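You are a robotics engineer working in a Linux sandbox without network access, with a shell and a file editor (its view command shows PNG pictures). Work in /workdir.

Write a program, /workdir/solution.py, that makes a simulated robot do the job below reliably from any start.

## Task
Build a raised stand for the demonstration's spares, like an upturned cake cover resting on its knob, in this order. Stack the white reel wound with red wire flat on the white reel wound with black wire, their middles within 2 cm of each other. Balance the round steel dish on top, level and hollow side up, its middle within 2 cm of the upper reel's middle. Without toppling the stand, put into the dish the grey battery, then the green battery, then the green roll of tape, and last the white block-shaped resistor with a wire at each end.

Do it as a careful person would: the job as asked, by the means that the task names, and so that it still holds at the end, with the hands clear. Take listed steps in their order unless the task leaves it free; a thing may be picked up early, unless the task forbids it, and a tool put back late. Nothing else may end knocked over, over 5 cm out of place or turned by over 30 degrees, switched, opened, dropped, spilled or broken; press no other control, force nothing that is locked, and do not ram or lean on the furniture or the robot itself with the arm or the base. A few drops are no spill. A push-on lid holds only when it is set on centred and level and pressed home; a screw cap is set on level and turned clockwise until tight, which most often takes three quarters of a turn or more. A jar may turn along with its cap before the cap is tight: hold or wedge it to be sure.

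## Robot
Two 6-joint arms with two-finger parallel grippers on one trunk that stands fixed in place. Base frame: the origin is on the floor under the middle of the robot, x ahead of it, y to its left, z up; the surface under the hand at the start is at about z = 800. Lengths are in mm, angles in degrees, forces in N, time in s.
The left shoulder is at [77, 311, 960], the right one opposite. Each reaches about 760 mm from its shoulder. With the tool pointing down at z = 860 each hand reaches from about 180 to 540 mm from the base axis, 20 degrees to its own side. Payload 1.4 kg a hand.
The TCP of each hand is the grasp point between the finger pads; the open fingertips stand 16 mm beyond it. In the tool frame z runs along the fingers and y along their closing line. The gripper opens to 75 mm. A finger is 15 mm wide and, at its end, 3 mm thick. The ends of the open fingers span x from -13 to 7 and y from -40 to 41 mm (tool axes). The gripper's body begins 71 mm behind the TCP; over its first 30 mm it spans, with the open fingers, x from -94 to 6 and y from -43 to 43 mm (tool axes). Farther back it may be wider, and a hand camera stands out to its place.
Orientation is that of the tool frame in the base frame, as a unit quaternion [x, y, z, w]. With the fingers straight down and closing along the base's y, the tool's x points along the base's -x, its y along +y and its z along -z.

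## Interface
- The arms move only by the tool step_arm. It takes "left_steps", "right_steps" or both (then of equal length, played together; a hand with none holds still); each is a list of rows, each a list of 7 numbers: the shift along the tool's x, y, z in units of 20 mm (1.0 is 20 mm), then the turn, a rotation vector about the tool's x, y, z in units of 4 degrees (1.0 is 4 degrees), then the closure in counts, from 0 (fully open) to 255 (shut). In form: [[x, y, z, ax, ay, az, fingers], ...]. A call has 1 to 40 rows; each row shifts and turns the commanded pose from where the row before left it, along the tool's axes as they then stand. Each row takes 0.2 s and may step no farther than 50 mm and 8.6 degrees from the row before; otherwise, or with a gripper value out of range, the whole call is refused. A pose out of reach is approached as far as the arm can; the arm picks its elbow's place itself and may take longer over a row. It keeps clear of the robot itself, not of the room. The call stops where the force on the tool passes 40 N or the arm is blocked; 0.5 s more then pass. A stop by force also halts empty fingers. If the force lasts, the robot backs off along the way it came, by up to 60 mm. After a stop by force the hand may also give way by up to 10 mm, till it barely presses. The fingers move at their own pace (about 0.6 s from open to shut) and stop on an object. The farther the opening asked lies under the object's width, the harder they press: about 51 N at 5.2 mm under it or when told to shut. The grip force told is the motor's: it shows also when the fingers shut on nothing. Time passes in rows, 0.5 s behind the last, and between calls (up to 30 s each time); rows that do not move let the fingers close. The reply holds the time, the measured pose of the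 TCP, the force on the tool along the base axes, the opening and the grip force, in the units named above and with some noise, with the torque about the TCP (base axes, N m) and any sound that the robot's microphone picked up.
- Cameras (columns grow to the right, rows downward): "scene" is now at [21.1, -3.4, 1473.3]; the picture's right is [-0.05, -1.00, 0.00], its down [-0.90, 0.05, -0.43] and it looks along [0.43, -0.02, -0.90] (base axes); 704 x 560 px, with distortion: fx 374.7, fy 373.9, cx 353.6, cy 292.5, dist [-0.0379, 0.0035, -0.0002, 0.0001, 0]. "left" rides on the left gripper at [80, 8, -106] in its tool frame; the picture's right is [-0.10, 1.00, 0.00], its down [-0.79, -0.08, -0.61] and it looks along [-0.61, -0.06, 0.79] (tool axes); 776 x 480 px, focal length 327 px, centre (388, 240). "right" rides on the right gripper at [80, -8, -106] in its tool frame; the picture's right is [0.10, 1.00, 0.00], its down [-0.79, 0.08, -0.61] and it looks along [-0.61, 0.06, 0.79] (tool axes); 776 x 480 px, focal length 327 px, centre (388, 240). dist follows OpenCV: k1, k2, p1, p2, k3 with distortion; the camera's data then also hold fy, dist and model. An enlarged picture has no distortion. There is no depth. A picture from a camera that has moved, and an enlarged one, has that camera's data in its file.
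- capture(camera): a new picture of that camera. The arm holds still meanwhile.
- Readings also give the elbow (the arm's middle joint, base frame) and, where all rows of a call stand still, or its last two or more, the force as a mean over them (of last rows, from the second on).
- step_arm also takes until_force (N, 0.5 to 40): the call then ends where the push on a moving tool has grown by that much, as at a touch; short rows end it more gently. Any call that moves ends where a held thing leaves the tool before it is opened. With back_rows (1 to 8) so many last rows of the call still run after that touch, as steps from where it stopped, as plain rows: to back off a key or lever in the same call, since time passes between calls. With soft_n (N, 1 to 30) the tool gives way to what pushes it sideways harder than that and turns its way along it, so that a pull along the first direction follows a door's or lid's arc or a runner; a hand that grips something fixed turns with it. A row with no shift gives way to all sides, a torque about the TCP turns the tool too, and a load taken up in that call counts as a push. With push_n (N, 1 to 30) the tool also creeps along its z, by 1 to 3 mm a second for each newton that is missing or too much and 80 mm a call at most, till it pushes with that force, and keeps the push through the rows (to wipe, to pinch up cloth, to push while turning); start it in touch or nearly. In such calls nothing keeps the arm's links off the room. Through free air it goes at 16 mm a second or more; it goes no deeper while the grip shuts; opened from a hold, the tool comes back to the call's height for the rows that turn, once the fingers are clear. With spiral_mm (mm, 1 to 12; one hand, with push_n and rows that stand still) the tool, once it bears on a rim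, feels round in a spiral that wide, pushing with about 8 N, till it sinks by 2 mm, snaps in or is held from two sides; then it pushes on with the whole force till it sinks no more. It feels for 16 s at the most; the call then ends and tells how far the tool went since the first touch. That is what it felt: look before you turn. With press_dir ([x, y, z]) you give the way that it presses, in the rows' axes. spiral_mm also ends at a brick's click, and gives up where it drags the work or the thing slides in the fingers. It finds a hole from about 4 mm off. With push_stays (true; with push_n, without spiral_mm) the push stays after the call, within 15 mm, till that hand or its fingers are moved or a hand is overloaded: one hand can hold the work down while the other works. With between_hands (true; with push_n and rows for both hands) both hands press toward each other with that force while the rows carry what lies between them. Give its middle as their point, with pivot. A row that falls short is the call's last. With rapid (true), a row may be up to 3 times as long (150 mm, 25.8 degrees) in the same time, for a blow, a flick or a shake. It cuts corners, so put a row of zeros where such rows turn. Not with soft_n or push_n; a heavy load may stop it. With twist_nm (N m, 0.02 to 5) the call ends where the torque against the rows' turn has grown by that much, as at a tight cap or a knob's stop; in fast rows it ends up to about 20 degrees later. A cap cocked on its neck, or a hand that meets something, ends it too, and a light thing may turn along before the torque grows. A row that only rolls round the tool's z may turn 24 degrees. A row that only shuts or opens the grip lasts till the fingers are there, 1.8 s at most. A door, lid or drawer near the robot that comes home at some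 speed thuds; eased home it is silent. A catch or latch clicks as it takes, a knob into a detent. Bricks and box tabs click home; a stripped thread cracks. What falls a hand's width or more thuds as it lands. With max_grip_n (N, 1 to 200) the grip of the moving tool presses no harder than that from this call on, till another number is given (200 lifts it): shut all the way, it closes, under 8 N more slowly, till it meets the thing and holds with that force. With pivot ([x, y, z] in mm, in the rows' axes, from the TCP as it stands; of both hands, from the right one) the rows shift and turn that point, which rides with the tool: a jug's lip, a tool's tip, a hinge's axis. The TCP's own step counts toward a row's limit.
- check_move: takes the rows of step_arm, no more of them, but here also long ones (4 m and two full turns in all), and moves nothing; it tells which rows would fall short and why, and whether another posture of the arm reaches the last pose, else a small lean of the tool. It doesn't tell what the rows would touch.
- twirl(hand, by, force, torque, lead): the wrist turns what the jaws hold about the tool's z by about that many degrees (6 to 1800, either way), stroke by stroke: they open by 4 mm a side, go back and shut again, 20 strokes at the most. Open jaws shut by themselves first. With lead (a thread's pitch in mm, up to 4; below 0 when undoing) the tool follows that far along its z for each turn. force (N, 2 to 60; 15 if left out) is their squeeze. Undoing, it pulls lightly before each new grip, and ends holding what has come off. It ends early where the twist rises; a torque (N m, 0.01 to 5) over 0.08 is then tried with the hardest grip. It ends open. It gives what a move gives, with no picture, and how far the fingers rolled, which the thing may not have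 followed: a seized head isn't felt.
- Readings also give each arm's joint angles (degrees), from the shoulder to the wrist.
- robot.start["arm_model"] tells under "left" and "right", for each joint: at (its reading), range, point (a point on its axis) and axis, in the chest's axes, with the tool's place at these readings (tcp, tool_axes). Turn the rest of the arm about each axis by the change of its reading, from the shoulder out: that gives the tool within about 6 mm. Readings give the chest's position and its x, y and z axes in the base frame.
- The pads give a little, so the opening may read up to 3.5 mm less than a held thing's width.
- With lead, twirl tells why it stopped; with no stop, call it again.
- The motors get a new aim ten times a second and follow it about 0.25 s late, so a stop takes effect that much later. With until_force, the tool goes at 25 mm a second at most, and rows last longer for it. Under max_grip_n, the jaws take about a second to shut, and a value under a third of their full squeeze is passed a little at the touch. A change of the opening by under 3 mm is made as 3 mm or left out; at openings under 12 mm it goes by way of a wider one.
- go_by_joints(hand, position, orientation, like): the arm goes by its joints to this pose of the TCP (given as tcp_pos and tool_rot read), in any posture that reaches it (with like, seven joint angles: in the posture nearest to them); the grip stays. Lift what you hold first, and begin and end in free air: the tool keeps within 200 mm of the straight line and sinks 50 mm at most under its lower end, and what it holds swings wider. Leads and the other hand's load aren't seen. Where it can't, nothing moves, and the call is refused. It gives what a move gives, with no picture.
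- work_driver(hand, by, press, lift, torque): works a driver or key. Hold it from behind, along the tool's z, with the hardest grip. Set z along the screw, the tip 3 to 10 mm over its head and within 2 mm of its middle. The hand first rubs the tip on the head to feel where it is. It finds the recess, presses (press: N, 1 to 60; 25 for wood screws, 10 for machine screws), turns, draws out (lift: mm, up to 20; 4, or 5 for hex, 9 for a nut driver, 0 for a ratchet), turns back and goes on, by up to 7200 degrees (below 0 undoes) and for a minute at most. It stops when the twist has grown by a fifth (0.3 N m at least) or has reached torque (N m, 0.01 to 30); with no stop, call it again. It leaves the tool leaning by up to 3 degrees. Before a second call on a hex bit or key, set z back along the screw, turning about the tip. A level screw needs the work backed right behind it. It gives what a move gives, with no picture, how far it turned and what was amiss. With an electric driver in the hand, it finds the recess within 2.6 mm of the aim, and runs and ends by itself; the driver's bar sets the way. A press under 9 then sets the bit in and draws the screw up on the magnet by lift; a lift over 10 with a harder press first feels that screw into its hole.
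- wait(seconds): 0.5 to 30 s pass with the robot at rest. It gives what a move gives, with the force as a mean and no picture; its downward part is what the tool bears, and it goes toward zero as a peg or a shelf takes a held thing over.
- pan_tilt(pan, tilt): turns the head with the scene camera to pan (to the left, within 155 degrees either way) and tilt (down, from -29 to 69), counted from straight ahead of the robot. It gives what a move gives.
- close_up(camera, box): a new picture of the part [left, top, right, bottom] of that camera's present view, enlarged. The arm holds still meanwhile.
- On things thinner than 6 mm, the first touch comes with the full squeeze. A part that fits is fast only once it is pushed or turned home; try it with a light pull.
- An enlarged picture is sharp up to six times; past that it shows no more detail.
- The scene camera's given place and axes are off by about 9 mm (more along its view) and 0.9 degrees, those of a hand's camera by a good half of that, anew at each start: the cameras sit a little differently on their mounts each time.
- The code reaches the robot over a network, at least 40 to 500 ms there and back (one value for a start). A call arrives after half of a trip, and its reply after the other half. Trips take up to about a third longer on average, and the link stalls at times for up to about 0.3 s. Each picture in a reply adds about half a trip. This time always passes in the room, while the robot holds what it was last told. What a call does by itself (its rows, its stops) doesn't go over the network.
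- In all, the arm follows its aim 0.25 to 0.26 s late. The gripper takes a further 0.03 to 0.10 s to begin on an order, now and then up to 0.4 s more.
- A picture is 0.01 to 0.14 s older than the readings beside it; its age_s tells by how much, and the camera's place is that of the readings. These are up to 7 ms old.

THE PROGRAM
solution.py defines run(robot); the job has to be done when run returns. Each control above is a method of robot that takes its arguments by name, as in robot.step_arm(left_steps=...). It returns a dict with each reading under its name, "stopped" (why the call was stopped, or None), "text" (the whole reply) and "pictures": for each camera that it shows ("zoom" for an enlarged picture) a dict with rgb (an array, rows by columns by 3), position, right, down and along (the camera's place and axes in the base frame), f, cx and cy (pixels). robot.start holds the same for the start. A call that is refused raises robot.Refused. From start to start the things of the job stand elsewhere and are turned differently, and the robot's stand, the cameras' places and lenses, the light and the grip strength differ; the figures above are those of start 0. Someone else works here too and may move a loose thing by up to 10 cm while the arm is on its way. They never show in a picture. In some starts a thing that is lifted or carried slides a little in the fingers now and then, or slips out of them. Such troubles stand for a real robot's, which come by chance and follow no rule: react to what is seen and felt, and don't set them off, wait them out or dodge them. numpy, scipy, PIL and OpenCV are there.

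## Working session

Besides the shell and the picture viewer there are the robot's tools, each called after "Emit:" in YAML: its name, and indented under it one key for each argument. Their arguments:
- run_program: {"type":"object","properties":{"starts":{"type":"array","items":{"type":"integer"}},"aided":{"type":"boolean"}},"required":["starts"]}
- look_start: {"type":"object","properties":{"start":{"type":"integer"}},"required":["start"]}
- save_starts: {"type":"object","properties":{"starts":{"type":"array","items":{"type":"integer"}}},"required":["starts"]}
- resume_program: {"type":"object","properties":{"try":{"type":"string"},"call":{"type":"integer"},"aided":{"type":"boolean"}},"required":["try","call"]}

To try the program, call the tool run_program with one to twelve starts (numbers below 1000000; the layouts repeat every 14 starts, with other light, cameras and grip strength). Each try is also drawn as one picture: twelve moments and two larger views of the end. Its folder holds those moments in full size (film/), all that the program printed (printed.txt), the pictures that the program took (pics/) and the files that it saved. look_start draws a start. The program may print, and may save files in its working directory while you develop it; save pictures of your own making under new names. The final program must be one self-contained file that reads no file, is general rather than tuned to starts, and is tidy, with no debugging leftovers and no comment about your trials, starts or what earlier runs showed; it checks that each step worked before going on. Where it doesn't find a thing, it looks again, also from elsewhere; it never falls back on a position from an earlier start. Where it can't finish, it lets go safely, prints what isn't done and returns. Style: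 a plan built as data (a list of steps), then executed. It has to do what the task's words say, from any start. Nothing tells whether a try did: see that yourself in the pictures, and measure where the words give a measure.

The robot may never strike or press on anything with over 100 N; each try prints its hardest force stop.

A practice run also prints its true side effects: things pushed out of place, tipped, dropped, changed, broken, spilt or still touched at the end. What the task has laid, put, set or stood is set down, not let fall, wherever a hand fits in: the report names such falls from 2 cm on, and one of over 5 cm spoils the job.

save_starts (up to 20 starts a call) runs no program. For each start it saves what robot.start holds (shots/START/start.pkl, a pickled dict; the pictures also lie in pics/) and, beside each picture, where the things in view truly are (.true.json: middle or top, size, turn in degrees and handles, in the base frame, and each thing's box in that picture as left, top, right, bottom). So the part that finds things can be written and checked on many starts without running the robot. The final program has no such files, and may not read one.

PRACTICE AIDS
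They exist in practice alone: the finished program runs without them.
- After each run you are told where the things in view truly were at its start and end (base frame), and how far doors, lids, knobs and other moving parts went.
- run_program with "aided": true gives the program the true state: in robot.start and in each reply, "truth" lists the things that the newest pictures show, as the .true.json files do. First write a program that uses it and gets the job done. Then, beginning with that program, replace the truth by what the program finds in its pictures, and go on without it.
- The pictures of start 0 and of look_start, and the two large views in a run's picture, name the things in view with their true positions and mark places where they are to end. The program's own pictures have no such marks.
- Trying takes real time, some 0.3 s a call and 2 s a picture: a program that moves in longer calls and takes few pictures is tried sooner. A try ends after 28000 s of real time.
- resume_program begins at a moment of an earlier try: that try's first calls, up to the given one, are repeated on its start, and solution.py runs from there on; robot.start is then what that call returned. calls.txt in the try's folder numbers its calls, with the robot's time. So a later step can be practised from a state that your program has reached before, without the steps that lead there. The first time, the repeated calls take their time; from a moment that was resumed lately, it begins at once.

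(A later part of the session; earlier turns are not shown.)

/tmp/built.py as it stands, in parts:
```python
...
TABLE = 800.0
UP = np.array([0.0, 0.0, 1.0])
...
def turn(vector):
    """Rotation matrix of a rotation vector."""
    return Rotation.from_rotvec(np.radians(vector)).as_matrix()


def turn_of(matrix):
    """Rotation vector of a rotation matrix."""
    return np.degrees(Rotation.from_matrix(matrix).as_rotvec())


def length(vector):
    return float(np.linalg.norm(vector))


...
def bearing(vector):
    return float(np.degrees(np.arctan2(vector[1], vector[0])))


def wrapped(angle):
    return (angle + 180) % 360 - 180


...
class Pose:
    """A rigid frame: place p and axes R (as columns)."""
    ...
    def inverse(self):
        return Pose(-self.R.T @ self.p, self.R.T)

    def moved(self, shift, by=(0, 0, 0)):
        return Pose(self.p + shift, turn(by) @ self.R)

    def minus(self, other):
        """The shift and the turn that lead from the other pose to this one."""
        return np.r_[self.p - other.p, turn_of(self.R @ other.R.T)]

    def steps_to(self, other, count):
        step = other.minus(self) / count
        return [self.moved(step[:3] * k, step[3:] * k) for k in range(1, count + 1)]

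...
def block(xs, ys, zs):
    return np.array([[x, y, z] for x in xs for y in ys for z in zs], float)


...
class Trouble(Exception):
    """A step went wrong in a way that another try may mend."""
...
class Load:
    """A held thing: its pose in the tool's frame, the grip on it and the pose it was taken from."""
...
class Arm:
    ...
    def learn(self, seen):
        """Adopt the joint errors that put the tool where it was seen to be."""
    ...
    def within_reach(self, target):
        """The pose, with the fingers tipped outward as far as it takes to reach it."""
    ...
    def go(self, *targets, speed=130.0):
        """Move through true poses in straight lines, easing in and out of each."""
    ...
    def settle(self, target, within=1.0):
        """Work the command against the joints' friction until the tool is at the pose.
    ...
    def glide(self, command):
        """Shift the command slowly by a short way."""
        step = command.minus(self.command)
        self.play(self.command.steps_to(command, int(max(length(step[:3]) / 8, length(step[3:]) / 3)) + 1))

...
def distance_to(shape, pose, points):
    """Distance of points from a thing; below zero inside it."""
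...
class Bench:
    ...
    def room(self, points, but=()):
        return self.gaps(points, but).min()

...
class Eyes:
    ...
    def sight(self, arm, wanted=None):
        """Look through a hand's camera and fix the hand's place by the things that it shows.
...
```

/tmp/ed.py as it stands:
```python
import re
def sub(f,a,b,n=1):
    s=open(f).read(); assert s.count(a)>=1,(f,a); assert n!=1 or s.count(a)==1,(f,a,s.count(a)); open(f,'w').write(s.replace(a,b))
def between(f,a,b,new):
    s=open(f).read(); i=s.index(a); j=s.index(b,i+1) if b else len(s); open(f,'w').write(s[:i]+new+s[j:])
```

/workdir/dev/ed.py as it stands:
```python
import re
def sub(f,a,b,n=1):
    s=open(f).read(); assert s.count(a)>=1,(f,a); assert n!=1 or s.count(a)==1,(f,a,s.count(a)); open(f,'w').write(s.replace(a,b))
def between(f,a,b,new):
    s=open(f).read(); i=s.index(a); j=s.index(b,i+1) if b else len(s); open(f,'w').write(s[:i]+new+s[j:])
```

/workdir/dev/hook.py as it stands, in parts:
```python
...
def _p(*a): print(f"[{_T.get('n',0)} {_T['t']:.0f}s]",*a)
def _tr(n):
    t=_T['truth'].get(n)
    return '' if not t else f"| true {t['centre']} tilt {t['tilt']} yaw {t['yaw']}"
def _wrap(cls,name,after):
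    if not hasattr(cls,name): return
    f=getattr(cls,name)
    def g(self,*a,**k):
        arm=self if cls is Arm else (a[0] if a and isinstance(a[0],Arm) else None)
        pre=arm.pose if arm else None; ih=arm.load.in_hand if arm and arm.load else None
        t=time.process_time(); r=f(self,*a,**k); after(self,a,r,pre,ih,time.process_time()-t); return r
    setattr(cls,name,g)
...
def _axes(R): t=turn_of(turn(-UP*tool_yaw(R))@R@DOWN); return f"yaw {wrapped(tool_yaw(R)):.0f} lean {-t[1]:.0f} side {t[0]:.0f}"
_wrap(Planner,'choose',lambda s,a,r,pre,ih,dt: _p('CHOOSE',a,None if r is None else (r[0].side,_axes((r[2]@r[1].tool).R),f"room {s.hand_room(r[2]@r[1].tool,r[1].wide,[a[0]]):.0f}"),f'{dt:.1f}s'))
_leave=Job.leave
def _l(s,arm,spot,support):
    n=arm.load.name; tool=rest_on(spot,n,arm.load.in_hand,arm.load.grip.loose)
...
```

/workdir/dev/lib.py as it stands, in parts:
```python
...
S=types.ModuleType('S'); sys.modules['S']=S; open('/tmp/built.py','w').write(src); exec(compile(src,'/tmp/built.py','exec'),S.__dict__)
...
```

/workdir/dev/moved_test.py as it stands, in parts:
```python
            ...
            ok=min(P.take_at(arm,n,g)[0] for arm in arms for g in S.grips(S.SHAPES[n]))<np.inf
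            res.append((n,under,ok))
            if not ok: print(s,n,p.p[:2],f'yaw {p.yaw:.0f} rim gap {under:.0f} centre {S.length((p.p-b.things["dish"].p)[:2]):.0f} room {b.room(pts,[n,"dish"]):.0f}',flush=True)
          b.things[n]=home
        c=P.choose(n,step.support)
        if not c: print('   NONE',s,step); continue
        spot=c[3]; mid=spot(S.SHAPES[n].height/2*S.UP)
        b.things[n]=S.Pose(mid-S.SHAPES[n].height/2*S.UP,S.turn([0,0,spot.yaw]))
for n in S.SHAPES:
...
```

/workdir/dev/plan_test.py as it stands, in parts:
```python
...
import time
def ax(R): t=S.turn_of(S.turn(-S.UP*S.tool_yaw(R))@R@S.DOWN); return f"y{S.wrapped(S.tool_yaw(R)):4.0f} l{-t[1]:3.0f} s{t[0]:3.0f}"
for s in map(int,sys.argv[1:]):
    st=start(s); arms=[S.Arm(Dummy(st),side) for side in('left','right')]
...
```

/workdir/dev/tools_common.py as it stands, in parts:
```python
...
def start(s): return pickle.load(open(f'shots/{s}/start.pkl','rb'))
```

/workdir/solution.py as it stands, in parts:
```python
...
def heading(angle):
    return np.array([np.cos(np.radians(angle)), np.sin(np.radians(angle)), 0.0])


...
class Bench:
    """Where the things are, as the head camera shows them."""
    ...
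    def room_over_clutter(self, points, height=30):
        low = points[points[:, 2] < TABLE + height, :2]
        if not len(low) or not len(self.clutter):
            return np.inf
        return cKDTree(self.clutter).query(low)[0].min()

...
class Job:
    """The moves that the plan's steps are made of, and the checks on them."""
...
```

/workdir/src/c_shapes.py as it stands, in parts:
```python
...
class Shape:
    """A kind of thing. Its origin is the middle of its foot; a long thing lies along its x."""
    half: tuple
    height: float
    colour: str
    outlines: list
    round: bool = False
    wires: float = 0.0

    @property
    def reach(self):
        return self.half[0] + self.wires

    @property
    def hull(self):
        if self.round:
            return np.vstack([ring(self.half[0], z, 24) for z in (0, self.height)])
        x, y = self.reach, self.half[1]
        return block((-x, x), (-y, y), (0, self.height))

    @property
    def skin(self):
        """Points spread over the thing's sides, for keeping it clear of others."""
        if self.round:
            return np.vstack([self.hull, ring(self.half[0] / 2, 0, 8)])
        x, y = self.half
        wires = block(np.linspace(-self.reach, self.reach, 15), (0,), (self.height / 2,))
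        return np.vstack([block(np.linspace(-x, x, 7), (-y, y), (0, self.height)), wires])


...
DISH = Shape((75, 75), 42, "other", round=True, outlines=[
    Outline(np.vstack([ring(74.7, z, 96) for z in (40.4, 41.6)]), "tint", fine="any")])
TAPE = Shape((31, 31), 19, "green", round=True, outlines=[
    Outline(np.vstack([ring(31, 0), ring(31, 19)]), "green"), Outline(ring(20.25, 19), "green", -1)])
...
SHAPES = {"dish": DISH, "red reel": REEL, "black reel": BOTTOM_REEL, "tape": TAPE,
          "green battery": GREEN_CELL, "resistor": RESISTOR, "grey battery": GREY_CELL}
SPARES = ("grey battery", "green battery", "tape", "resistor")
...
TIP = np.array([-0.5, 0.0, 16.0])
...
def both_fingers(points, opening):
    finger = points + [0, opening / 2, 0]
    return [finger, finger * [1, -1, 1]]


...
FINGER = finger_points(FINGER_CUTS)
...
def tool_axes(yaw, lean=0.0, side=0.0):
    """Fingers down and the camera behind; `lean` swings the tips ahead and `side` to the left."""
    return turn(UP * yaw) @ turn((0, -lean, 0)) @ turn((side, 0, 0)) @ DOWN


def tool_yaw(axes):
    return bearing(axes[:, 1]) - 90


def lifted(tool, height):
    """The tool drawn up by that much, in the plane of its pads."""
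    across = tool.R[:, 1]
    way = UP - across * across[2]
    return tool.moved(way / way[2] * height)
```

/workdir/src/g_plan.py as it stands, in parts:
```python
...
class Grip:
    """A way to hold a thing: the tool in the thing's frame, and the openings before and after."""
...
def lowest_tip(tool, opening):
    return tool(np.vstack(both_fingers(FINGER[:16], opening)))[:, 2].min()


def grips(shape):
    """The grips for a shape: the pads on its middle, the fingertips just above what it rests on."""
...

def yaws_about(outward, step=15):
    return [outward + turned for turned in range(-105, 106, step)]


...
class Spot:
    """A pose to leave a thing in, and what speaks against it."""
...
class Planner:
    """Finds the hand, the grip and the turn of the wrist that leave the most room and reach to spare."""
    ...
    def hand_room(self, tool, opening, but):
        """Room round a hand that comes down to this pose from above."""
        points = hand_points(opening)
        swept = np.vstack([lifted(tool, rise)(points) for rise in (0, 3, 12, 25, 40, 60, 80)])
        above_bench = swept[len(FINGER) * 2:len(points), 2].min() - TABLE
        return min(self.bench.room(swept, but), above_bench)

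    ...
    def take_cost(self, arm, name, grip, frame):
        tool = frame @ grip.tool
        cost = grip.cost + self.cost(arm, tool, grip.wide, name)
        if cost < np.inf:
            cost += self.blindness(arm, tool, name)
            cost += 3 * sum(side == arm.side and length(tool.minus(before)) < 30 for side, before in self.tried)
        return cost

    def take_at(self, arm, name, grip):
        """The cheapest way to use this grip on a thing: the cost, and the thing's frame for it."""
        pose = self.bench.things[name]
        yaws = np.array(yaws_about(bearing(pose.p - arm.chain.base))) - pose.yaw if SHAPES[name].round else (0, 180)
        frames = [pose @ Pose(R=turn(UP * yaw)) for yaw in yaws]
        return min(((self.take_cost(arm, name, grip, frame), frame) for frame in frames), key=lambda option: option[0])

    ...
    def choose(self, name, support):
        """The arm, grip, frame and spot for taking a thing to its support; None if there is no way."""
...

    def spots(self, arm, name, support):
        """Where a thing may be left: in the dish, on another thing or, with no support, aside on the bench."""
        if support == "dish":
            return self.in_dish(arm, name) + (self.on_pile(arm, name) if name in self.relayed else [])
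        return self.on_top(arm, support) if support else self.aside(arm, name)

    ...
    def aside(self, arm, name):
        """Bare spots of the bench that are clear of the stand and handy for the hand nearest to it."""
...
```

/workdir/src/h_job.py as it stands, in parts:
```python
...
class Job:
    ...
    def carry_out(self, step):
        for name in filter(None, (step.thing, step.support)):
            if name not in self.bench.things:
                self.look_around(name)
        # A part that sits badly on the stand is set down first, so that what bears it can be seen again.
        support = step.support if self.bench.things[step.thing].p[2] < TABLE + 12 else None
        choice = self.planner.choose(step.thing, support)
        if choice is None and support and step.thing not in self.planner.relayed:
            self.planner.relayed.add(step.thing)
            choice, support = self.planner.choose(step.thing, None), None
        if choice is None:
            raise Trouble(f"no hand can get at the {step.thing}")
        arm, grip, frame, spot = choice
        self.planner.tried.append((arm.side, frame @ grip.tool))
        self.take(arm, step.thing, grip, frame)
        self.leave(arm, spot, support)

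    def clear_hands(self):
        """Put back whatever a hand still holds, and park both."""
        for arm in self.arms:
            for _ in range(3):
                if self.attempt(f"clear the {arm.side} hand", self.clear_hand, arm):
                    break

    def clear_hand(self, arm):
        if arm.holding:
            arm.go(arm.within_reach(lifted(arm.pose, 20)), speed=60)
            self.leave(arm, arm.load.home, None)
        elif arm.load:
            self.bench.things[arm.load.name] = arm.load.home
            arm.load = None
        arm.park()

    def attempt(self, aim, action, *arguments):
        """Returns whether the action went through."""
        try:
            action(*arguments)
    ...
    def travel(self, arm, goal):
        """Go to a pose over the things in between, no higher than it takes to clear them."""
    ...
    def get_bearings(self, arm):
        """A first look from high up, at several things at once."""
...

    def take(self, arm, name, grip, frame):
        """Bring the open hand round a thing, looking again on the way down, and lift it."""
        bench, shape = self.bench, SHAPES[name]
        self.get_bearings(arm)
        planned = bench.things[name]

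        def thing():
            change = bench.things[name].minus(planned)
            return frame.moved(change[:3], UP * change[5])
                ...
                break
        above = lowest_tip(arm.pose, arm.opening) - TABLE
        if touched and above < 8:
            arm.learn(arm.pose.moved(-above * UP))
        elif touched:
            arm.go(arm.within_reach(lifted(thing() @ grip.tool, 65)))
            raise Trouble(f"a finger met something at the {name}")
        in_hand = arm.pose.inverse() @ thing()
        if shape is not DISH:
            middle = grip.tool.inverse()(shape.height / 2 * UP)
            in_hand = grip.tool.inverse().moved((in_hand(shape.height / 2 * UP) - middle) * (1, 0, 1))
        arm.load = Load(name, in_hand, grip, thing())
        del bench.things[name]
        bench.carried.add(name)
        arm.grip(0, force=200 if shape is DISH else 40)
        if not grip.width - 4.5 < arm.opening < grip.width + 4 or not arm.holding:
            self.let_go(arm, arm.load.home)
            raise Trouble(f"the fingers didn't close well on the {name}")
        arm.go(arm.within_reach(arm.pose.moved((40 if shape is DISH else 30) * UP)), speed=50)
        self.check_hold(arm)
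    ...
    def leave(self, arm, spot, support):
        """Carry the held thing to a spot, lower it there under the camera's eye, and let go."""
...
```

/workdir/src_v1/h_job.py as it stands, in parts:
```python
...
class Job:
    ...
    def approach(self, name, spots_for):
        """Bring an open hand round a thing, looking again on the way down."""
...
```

```bash
cd /workdir && cp -r src src_v1 && cat > /tmp/e.py <<'E'
from ed import *
f='src/c_shapes.py'
sub(f,'''    wires: float = 0.0

''','''    wires: float = 0.0
    hole: float = 0.0

''')
sub(f,'TAPE = Shape((31, 31), 19, "green", round=True, outlines=[','TAPE = Shape((31, 31), 19, "green", round=True, hole=20, outlines=[')
f='src/g_plan.py'
sub(f,'''def yaws_about(outward, step=15):''','''def pushers(shape, way, outward):
    """The ways to set the shut fingers behind a thing, or into its hole, so as to slide it this way."""
    fingers = np.vstack(both_fingers(FINGER, 0))
    for yaw, lean, side in block(yaws_about(outward, 30), (10, 25, 40), (0, -20, 20, -34, 34, -46, 46)):
        axes = tool_axes(yaw, lean, side)
        tool = Pose(-axes @ TIP, axes)
        tool = tool.moved((shape.height / 3 - lowest_tip(tool, 0)) * UP)
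        backs = np.arange(0, 30, 2)[:, None] * way
        points = (tool(fingers) - backs[:, None]).reshape(-1, 3)
        if shape.hole:
            gaps = shape.hole - np.hypot(*points[:, :2].T) * (points[:, 2] < shape.height + 2)
        else:
            gaps = distance_to(shape, Pose(), points)
        free = backs[gaps.reshape(len(backs), -1).min(1) > 4]
        if len(free):
            yield Grip(tool.moved(-free[0]), 0, 0, 0, abs(lean - 20) / 20 + abs(side) / 20)


def yaws_about(outward, step=15):''')
sub(f,'''    def spots(self, arm, name, support):''','''    def choose_push(self, name):
        """The arm, its fingers' place and the shift for sliding a spare to a freer spot; None if there is no way."""
        bench, shape = self.bench, SHAPES[name]
        home, best = bench.things[name], (np.inf, None)
        skin = home(shape.skin)
        least = min(8, bench.room(skin, [name]) - 1)
        for arm in bench.arms:
            shifts = {}
            for spot in self.aside(arm, name):
                if length(shift := spot.pose.p - home.p) > 35:
                    shifts.setdefault(round(bearing(shift) / 20), (spot.cost, shift))
            for cost, shift in shifts.values():
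                way = home.R.T @ shift / length(shift)
                swept = np.vstack([skin + shift * share for share in np.linspace(0, 1, 12)])
                askew = 0 if shape.round else abs(way[0])
                if askew > 0.7 or bench.room(swept, [name]) < least:
                    continue
                for grip in pushers(shape, way, bearing(home.p - arm.chain.base) - home.yaw):
                    total = cost + 3 * askew + grip.cost
                    for share in (0.25, 0.5, 1):
                        if total < best[0]:
                            total += self.cost(arm, (home @ grip.tool).moved(shift * share), 0, name) / 3
                    if total < best[0] and (total := total + self.take_cost(arm, name, grip, home)) < best[0]:
                        best = (total, (arm, grip, home, shift))
        return best[1]

    def spots(self, arm, name, support):''')
f='src/h_job.py'
between(f,'''        choice = self.planner.choose(step.thing, support)
''','''    def clear_hands(self):''','''        for support in dict.fromkeys((support, None)):
            if choice := self.planner.choose(step.thing, support):
                arm, grip, frame, spot = choice
                self.take(arm, step.thing, grip, frame)
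                self.leave(arm, spot, support)
                if support != step.support:
                    self.planner.relayed.add(step.thing)
                return
        if step.thing not in SPARES or not (choice := self.planner.choose_push(step.thing)):
            raise Trouble(f"no hand can get at the {step.thing}")
        arm, grip, frame, shift = choice
        self.push(arm, step.thing, grip, frame, shift)

''')
between(f,'''    def take(self, arm, name, grip, frame):''','''        if shape is not DISH:
            middle =''','''    def approach(self, arm, name, grip, frame):
        """Bring the hand down to a thing, looking again on the way; returns the thing's frame as last seen."""
        bench = self.bench
        self.planner.tried.append((arm.side, frame @ grip.tool))
        self.get_bearings(arm)
        planned = bench.things[name]

        def thing():
            change = bench.things[name].minus(planned)
            return frame.moved(change[:3], UP * change[5])

        arm.aperture = grip.wide
        self.travel(arm, lifted(frame @ grip.tool, 65))
        for rise in (SHAPES[name].height / 2 + 18, 5, 0):
            if name not in self.eyes.sight(arm, name) and rise:
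                arm.go(arm.within_reach(lifted(thing() @ grip.tool, 65)))
                if name in SPARES:
                    del bench.things[name]
                raise Trouble(f"the {name} isn't where it was")
            touched = arm.settle(arm.within_reach(lifted(thing() @ grip.tool, rise)), 2.0 if rise > 5 else 1.2)
            if touched:
                break
        above = lowest_tip(arm.pose, arm.opening) - TABLE
        if touched and above < 8:
            arm.learn(arm.pose.moved(-above * UP))
        elif touched:
            arm.go(arm.within_reach(lifted(thing() @ grip.tool, 65)))
            raise Trouble(f"a finger met something at the {name}")
        return thing()

    def push(self, arm, name, grip, frame, shift):
        """Slide a thing along the bench with the shut fingers."""
        tool = self.approach(arm, name, grip, frame) @ grip.tool
        del self.bench.things[name]
        for pose in tool.steps_to(tool.moved(shift), int(length(shift) / 12) + 1):
            arm.settle(arm.within_reach(pose), 2.5)
        self.withdraw(arm)

    def take(self, arm, name, grip, frame):
        """Shut the fingers on a thing and lift it."""
        bench, shape = self.bench, SHAPES[name]
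        home = self.approach(arm, name, grip, frame)
        in_hand = arm.pose.inverse() @ home
''')
sub(f,'arm.load = Load(name, in_hand, grip, thing())','arm.load = Load(name, in_hand, grip, home)')
sub(f,'''        arm.load = None
        arm.glide(arm.command.moved(lifted(arm.pose, 30).p - arm.pose.p))
''','''        arm.load = None
        self.withdraw(arm)

    def withdraw(self, arm):
        arm.glide(arm.command.moved(lifted(arm.pose, 30).p - arm.pose.p))
''')
f='dev/moved_test.py'
sub(f,'''            res.append((n,under,ok))
            if not ok: print(s,n,''','''            o=''
            if not ok:
                t=time.process_time(); c=P.choose_push(n); ok=c is not None; o='NO PUSH'
                if c: o=f"{c[0].side} {ax((p@c[1].tool).R)} room {P.hand_room(p@c[1].tool,0,[n]):.0f} shift {np.round(c[3][:2])} {time.process_time()-t:.0f}s"
            res.append((n,under,ok))
            if o: print(s,o,n,''')
sub(f,'rng=','''def ax(R): t=S.turn_of(S.turn(-S.UP*S.tool_yaw(R))@R@S.DOWN); return f"y{S.wrapped(S.tool_yaw(R)):4.0f} l{-t[1]:3.0f} s{t[0]:3.0f}"
rng=''')
E
./py /tmp/e.py; (timeout 550 ./py dev/moved_test.py 1 14 1 2 3 4 5 6 7 > /tmp/m1.txt &  timeout 550 ./py dev/moved_test.py 2 14 8 9 10 11 12 13 14 > /tmp/m2.txt; wait); cat /tmp/m1.txt /tmp/m2.txt | cut -c1-150
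```

```text
1 right y  28 l 29 s 30 room 16 shift [ 34. -70.] 4s resistor [ 385.76 -130.1 ] yaw 24 rim gap 7 centre 109 room 55
1 right y   0 l 29 s 30 room 17 shift [ 50. -81.] 4s resistor [ 390.21 -113.56] yaw 24 rim gap -10 centre 93 room 38
2 NO PUSH resistor [419.27 -68.41] yaw 19 rim gap -12 centre 68 room 36
2 right y  12 l 32 s 39 room 14 shift [ 52. -87.] 4s resistor [383.43 -82.85] yaw 19 rim gap -8 centre 80 room 40
2 NO PUSH resistor [372.24 -53.86] yaw 19 rim gap -37 centre 56 room 11
2 right y  37 l 32 s 39 room 15 shift [ 23. -67.] 4s resistor [432.17 -98.29] yaw 19 rim gap 20 centre 100 room 68
2 right y  12 l 32 s 39 room 8 shift [ 83. -75.] 3s resistor [396.74 -75.49] yaw 19 rim gap -13 centre 72 room 35
2 NO PUSH resistor [411.52 -76.37] yaw 19 rim gap -7 centre 74 room 41
2 right y  14 l 32 s 39 room 15 shift [100. -76.] 3s resistor [379.82 -74.28] yaw 19 rim gap -17 centre 73 room 31
   NONE 2 put the resistor into the dish
3 NO PUSH green battery [369.94 -57.82] yaw 129 rim gap 29 centre 115 room 10
3 NO PUSH green battery [358.37 -33.58] yaw 129 rim gap 23 centre 105 room 35
3 NO PUSH resistor [476.84 -32.2 ] yaw -133 rim gap -6 centre 78 room 42
3 right y  14 l 32 s 39 room 15 shift [ 70. -77.] 1s resistor [424.97 -43.1 ] yaw -133 rim gap -26 centre 79 room 22
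3 NO PUSH resistor [460.72 -16.53] yaw -133 rim gap -28 centre 56 room 20
3 right y  52 l 26 s 18 room 13 shift [ 46. -39.] 1s resistor [469.16 -75.63] yaw -133 rim gap 24 centre 115 room 72
4 right y  14 l 13 s 45 room 15 shift [ 10. -82.] 2s grey battery [ 455.2  -167.95] yaw 9 rim gap 20 centre 107 room 19
4 right y  44 l 12 s 33 room 6 shift [   5. -101.] 1s grey battery [ 445.41 -144.05] yaw 9 rim gap -6 centre 81 room 38
4 right y  -7 l 29 s 30 room 21 shift [ 57. -69.] 2s grey battery [ 378.18 -171.02] yaw 9 rim gap 12 centre 102 room 56
4 right y  14 l 26 s 18 room 14 shift [ 47. -67.] 2s grey battery [ 382.82 -183.22] yaw 9 rim gap 24 centre 113 room 50
4 right y  53 l 29 s 30 room 14 shift [ 11. -88.] 2s tape [ 444.39 -146.88] yaw 0 rim gap -23 centre 83 room 25
4 right y  45 l 26 s 18 room 17 shift [-16. -88.] 1s tape [ 515.72 -126.51] yaw 0 rim gap 16 centre 122 room 64
4 right y  53 l 29 s 30 room 23 shift [ -53. -121.] 2s tape [ 507.7  -114.36] yaw 0 rim gap 4 centre 110 room 52
4 right y  32 l 32 s 39 room 15 shift [-30. -64.] 3s resistor [ 364.97 -166.45] yaw -39 rim gap 18 centre 102 room 66
4 right y  31 l 32 s 39 room 15 shift [-55. -64.] 2s resistor [ 389.64 -165.69] yaw -39 rim gap 5 centre 94 room 53
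5 right y  17 l 12 s 33 room 5 shift [ 40. -95.] 1s tape [ 465.07 -110.28] yaw -120 rim gap -31 centre 74 room 17
5 right y  65 l 29 s-30 room 26 shift [  50. -120.] 2s resistor [ 319.87 -109.84] yaw -115 rim gap -8 centre 97 room 40
5 right y  23 l 29 s 30 room 24 shift [ 85. -46.] 3s resistor [ 400.06 -163.74] yaw -115 rim gap -16 centre 99 room 32
5 NO PUSH resistor [ 352.49 -101.63] yaw -115 rim gap -40 centre 65 room 8
5 right y  22 l 29 s 30 room 25 shift [ 81. -45.] 3s resistor [ 404.12 -164.93] yaw -115 rim gap -13 centre 100 room 35
5 right y   5 l 29 s 30 room 19 shift [164. -87.] 3s resistor [ 321.11 -122.61] yaw -115 rim gap -7 centre 103 room 41
6 right y  23 l 29 s 30 room 5 shift [  35. -119.] 1s tape [ 419.62 -150.83] yaw -4 rim gap -40 centre 66 room 8
6 NO PUSH tape [ 470.4  -111.82] yaw -4 rim gap -20 centre 85 room 28
6 right y  45 l 26 s 18 room 5 shift [  -4. -136.] 1s tape [ 453.88 -143.96] yaw -4 rim gap -22 centre 83 room 26
6 right y  55 l 29 s 30 room 5 shift [  26. -114.] 1s tape [ 444.2  -125.77] yaw -4 rim gap -40 centre 65 room 8
6 NO PUSH tape [ 368.98 -178.11] yaw -4 rim gap -20 centre 86 room 28
6 right y  -8 l 29 s 30 room 16 shift [  4. -72.] 3s resistor [ 351.25 -187.77] yaw 9 rim gap 11 centre 100 room 59
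6 right y   3 l 32 s 39 room 15 shift [  7. -89.] 3s resistor [ 348.17 -171.3 ] yaw 9 rim gap -5 centre 87 room 43
dish 52 fail 0 fail outside rim 0
red reel 91 fail 0 fail outside rim 0
tape 91 fail 2 fail outside rim 0
green battery 81 fail 2 fail outside rim 2
resistor 63 fail 6 fail outside rim 0
grey battery 69 fail 0 fail outside rim 0
8 right y  56 l 29 s 30 room 16 shift [-25. -59.] 3s grey battery [ 415.38 -130.82] yaw 163 rim gap 17 centre 107 room 42
8 right y  51 l 26 s 18 room 9 shift [-101. -108.] 2s tape [491.08 -81.91] yaw -126 rim gap -0 centre 106 room 48
9 NO PUSH green battery [ 428.92 -141.95] yaw -145 rim gap 14 centre 112 room 9
9 right y  27 l 29 s 30 room 4 shift [ -16. -102.] 1s tape [470.97 -98.36] yaw 174 rim gap -41 centre 65 room 7
9 right y  23 l 29 s 30 room 15 shift [ -69. -105.] 1s tape [558.85 -94.75] yaw 174 rim gap 11 centre 117 room 59
9 right y  46 l 26 s 18 room 11 shift [-78. -92.] 1s tape [ 533.15 -107.76] yaw 174 rim gap -1 centre 105 room 47
9 right y  23 l 13 s 45 room 7 shift [ 18. -95.] 1s tape [ 437.41 -104.59] yaw 174 rim gap -32 centre 74 room 16
9 right y -49 l 32 s 39 room 7 shift [   1. -115.] 3s resistor [404.48 -79.95] yaw -35 rim gap -11 centre 71 room 37
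9 right y  38 l 29 s-30 room 16 shift [-18. -87.] 2s resistor [357.83 -63.21] yaw -35 rim gap 10 centre 105 room 58
10 right y  35 l 29 s 30 room 20 shift [-58. -49.] 2s green battery [392.65 -75.52] yaw -54 rim gap 12 centre 107 room 49
10 right y 101 l 25 s -0 room 7 shift [-11. -62.] 3s green battery [ 441.   -117.66] yaw -54 rim gap 48 centre 149 room 12
10 right y  35 l 29 s 30 room 4 shift [ -96. -123.] 1s tape [475.82 -16.94] yaw 58 rim gap -31 centre 75 room 17
10 right y  -3 l 12 s 33 room 7 shift [   0. -108.] 2s tape [429.55 -36.56] yaw 58 rim gap -39 centre 67 room 9
10 right y   5 l 29 s 30 room 6 shift [-113.  -88.] 1s tape [448.09 -36.64] yaw 58 rim gap -33 centre 73 room 15
11 right y  62 l 29 s 30 room 20 shift [ -27. -110.] 2s tape [466.81 -49.95] yaw -158 rim gap -11 centre 95 room 37
11 left y -67 l 29 s-30 room 5 shift [-14. 160.] 1s tape [459.07   4.77] yaw -158 rim gap -35 centre 71 room 13
11 NO PUSH tape [455.75   4.92] yaw -158 rim gap -38 centre 68 room 10
11 left y -55 l 26 s-18 room 11 shift [-22. 118.] 1s tape [497.38  36.91] yaw -158 rim gap 9 centre 115 room 57
11 right y  62 l 29 s 30 room 24 shift [ -24. -102.] 2s tape [464.2  -57.81] yaw -158 rim gap -9 centre 97 room 39
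11 left y -56 l 26 s-18 room 6 shift [-55. 147.] 2s tape [499.9   17.98] yaw -158 rim gap 7 centre 113 room 55
11 right y  14 l 32 s 39 room 9 shift [122. -52.] 1s resistor [392.8  -63.29] yaw 41 rim gap -24 centre 66 room 24
11 right y -12 l 32 s 39 room 15 shift [  40. -100.] 2s resistor [345.03 -65.35] yaw 41 rim gap -35 centre 81 room 13
11 right y   8 l 29 s 30 room 16 shift [ 83. -80.] 2s resistor [356.86 -79.54] yaw 41 rim gap -22 centre 88 room 26
12 NO PUSH green battery [ 417.67 -108.89] yaw 46 rim gap -4 centre 78 room 44
12 right y  55 l 29 s 30 room 14 shift [ 59. -27.] 1s green battery [ 436.03 -128.31] yaw 46 rim gap 23 centre 105 room 71
12 right y   3 l 29 s 30 room 25 shift [160. -26.] 1s green battery [ 335.31 -129.11] yaw 46 rim gap -16 centre 85 room 32
12 right y  47 l 26 s 18 room 12 shift [ 66. -10.] 1s green battery [ 428.74 -144.78] yaw 46 rim gap 29 centre 114 room 69
13 right y  40 l 29 s-30 room 19 shift [-144. -202.] 2s grey battery [ 643.66 -187.63] yaw -26 rim gap 130 centre 231 room 92
13 right y  -3 l 25 s -0 room 36 shift [-102. -196.] 1s grey battery [ 606.82 -183.95] yaw -26 rim gap 103 centre 204 room 56
13 right y  27 l 29 s 30 room 12 shift [ 19. -89.] 2s tape [ 475.66 -100.84] yaw 14 rim gap -27 centre 79 room 21
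14 right y  40 l 26 s-18 room 48 shift [-294.  151.] 2s grey battery [ 633.67 -266.25] yaw -90 rim gap 227 centre 327 room 135
14 NO PUSH tape [544.82 -37.  ] yaw -50 rim gap -5 centre 101 room 43
14 right y  28 l 29 s 30 room 10 shift [-28. -91.] 1s tape [503.26 -68.99] yaw -50 rim gap -15 centre 91 room 33
dish 59 fail 0 fail outside rim 0
red reel 89 fail 0 fail outside rim 0
tape 93 fail 2 fail outside rim 0
green battery 68 fail 2 fail outside rim 1
resistor 56 fail 0 fail outside rim 0
grey battery 63 fail 0 fail outside rim 0
```

```bash
cd /workdir && cat > /tmp/e.py <<'E'
from ed import *
f='src/g_plan.py'
sub(f,'''                    shifts.setdefault(round(bearing(shift) / 20), (spot.cost, shift))''','''                    shifts.setdefault(round(bearing(shift) / 20), (spot.cost, shift * min(1, 110 / length(shift))))''')
f='dev/hook.py'
sub(f,"_leave=Job.leave\n","""_wrap(Planner,'choose_push',lambda s,a,r,pre,ih,dt: _p('PUSH',a,None if r is None else (r[0].side,_axes((r[2]@r[1].tool).R),f"room {s.hand_room(r[2]@r[1].tool,0,[a[0]]):.0f}",r[3]),f'{dt:.1f}s',_tr(a[0])))
_leave=Job.leave
""")
E
./py /tmp/e.py; cat > dev/crowd.py <<'E'


# ---- development: spares parked where the raised dish will hang over them
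_way,_aside,_survey2,_carry=Job.in_the_way,Planner.aside,Bench.survey,Job.carry_out
def _crowding(s,name):
    if 'crowd' not in _T:
        _T['rng']=np.random.default_rng(int(abs(s.robot.start['left_tcp_pos'][0]*10+s.robot.start['right_tcp_pos'][1]*100)))
        _T['crowd']={str(n):None for n in _T['rng'].choice(SPARES,2,replace=False)}; _T['parked']=[]; _p('CROWD',_T['crowd'])
    if name in _T['parked']: return False
    return name in _T['crowd'] or _way(s,name)
Job.in_the_way=_crowding
def _carry2(s,step):
    b=s.bench; n=step.thing; rng=_T['rng']
    if step.support is None and n in _T['crowd'] and n in b.things:
        keep=dict(b.things); stand=keep['red reel'].p
        for _ in range(300):
            p=Pose(np.r_[stand[:2],TABLE]+rng.uniform(72,115)*heading(rng.uniform(-170,-10)),turn(UP*rng.uniform(0,360)))
            b.things=dict(keep)
            if b.room(p(SHAPES[n].skin),[n])<16 or b.room_over_clutter(p(SHAPES[n].skin))<25 or p.p[0]<335: continue
            b.things={**keep,n:p,'dish':Pose(stand+24*UP)}
            if min(s.planner.take_at(arm,n,g)[0] for arm in s.arms for g in grips(SHAPES[n]))<np.inf: continue
            b.things=dict(keep); _T['force']=[Spot(p@Pose(R=turn(UP*k))) for k in (range(0,360,20) if SHAPES[n].round else (0,180))]
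            if s.planner.choose(n,None): break
        else: _T.pop('force',None)
        b.things=keep; _p('PARK',n,p.p,p.yaw,'force' in _T)
        try: _carry(s,step); _T['parked'].append(n); del _T['crowd'][n]
        finally: _T.pop('force',None)
        return
    if step.support=='dish' and n in _T['parked'] and n not in _T.setdefault('lost',[]):
        _T['lost'].append(n); b.things.pop(n,None); raise Trouble('forgotten on purpose')
    return _carry(s,step)
Job.carry_out=_carry2
Planner.aside=lambda s,arm,name: _T.get('force') or _aside(s,arm,name)
E
./build && cat dev/crowd.py >> solution.py
```

```text
1739 solution.py
```

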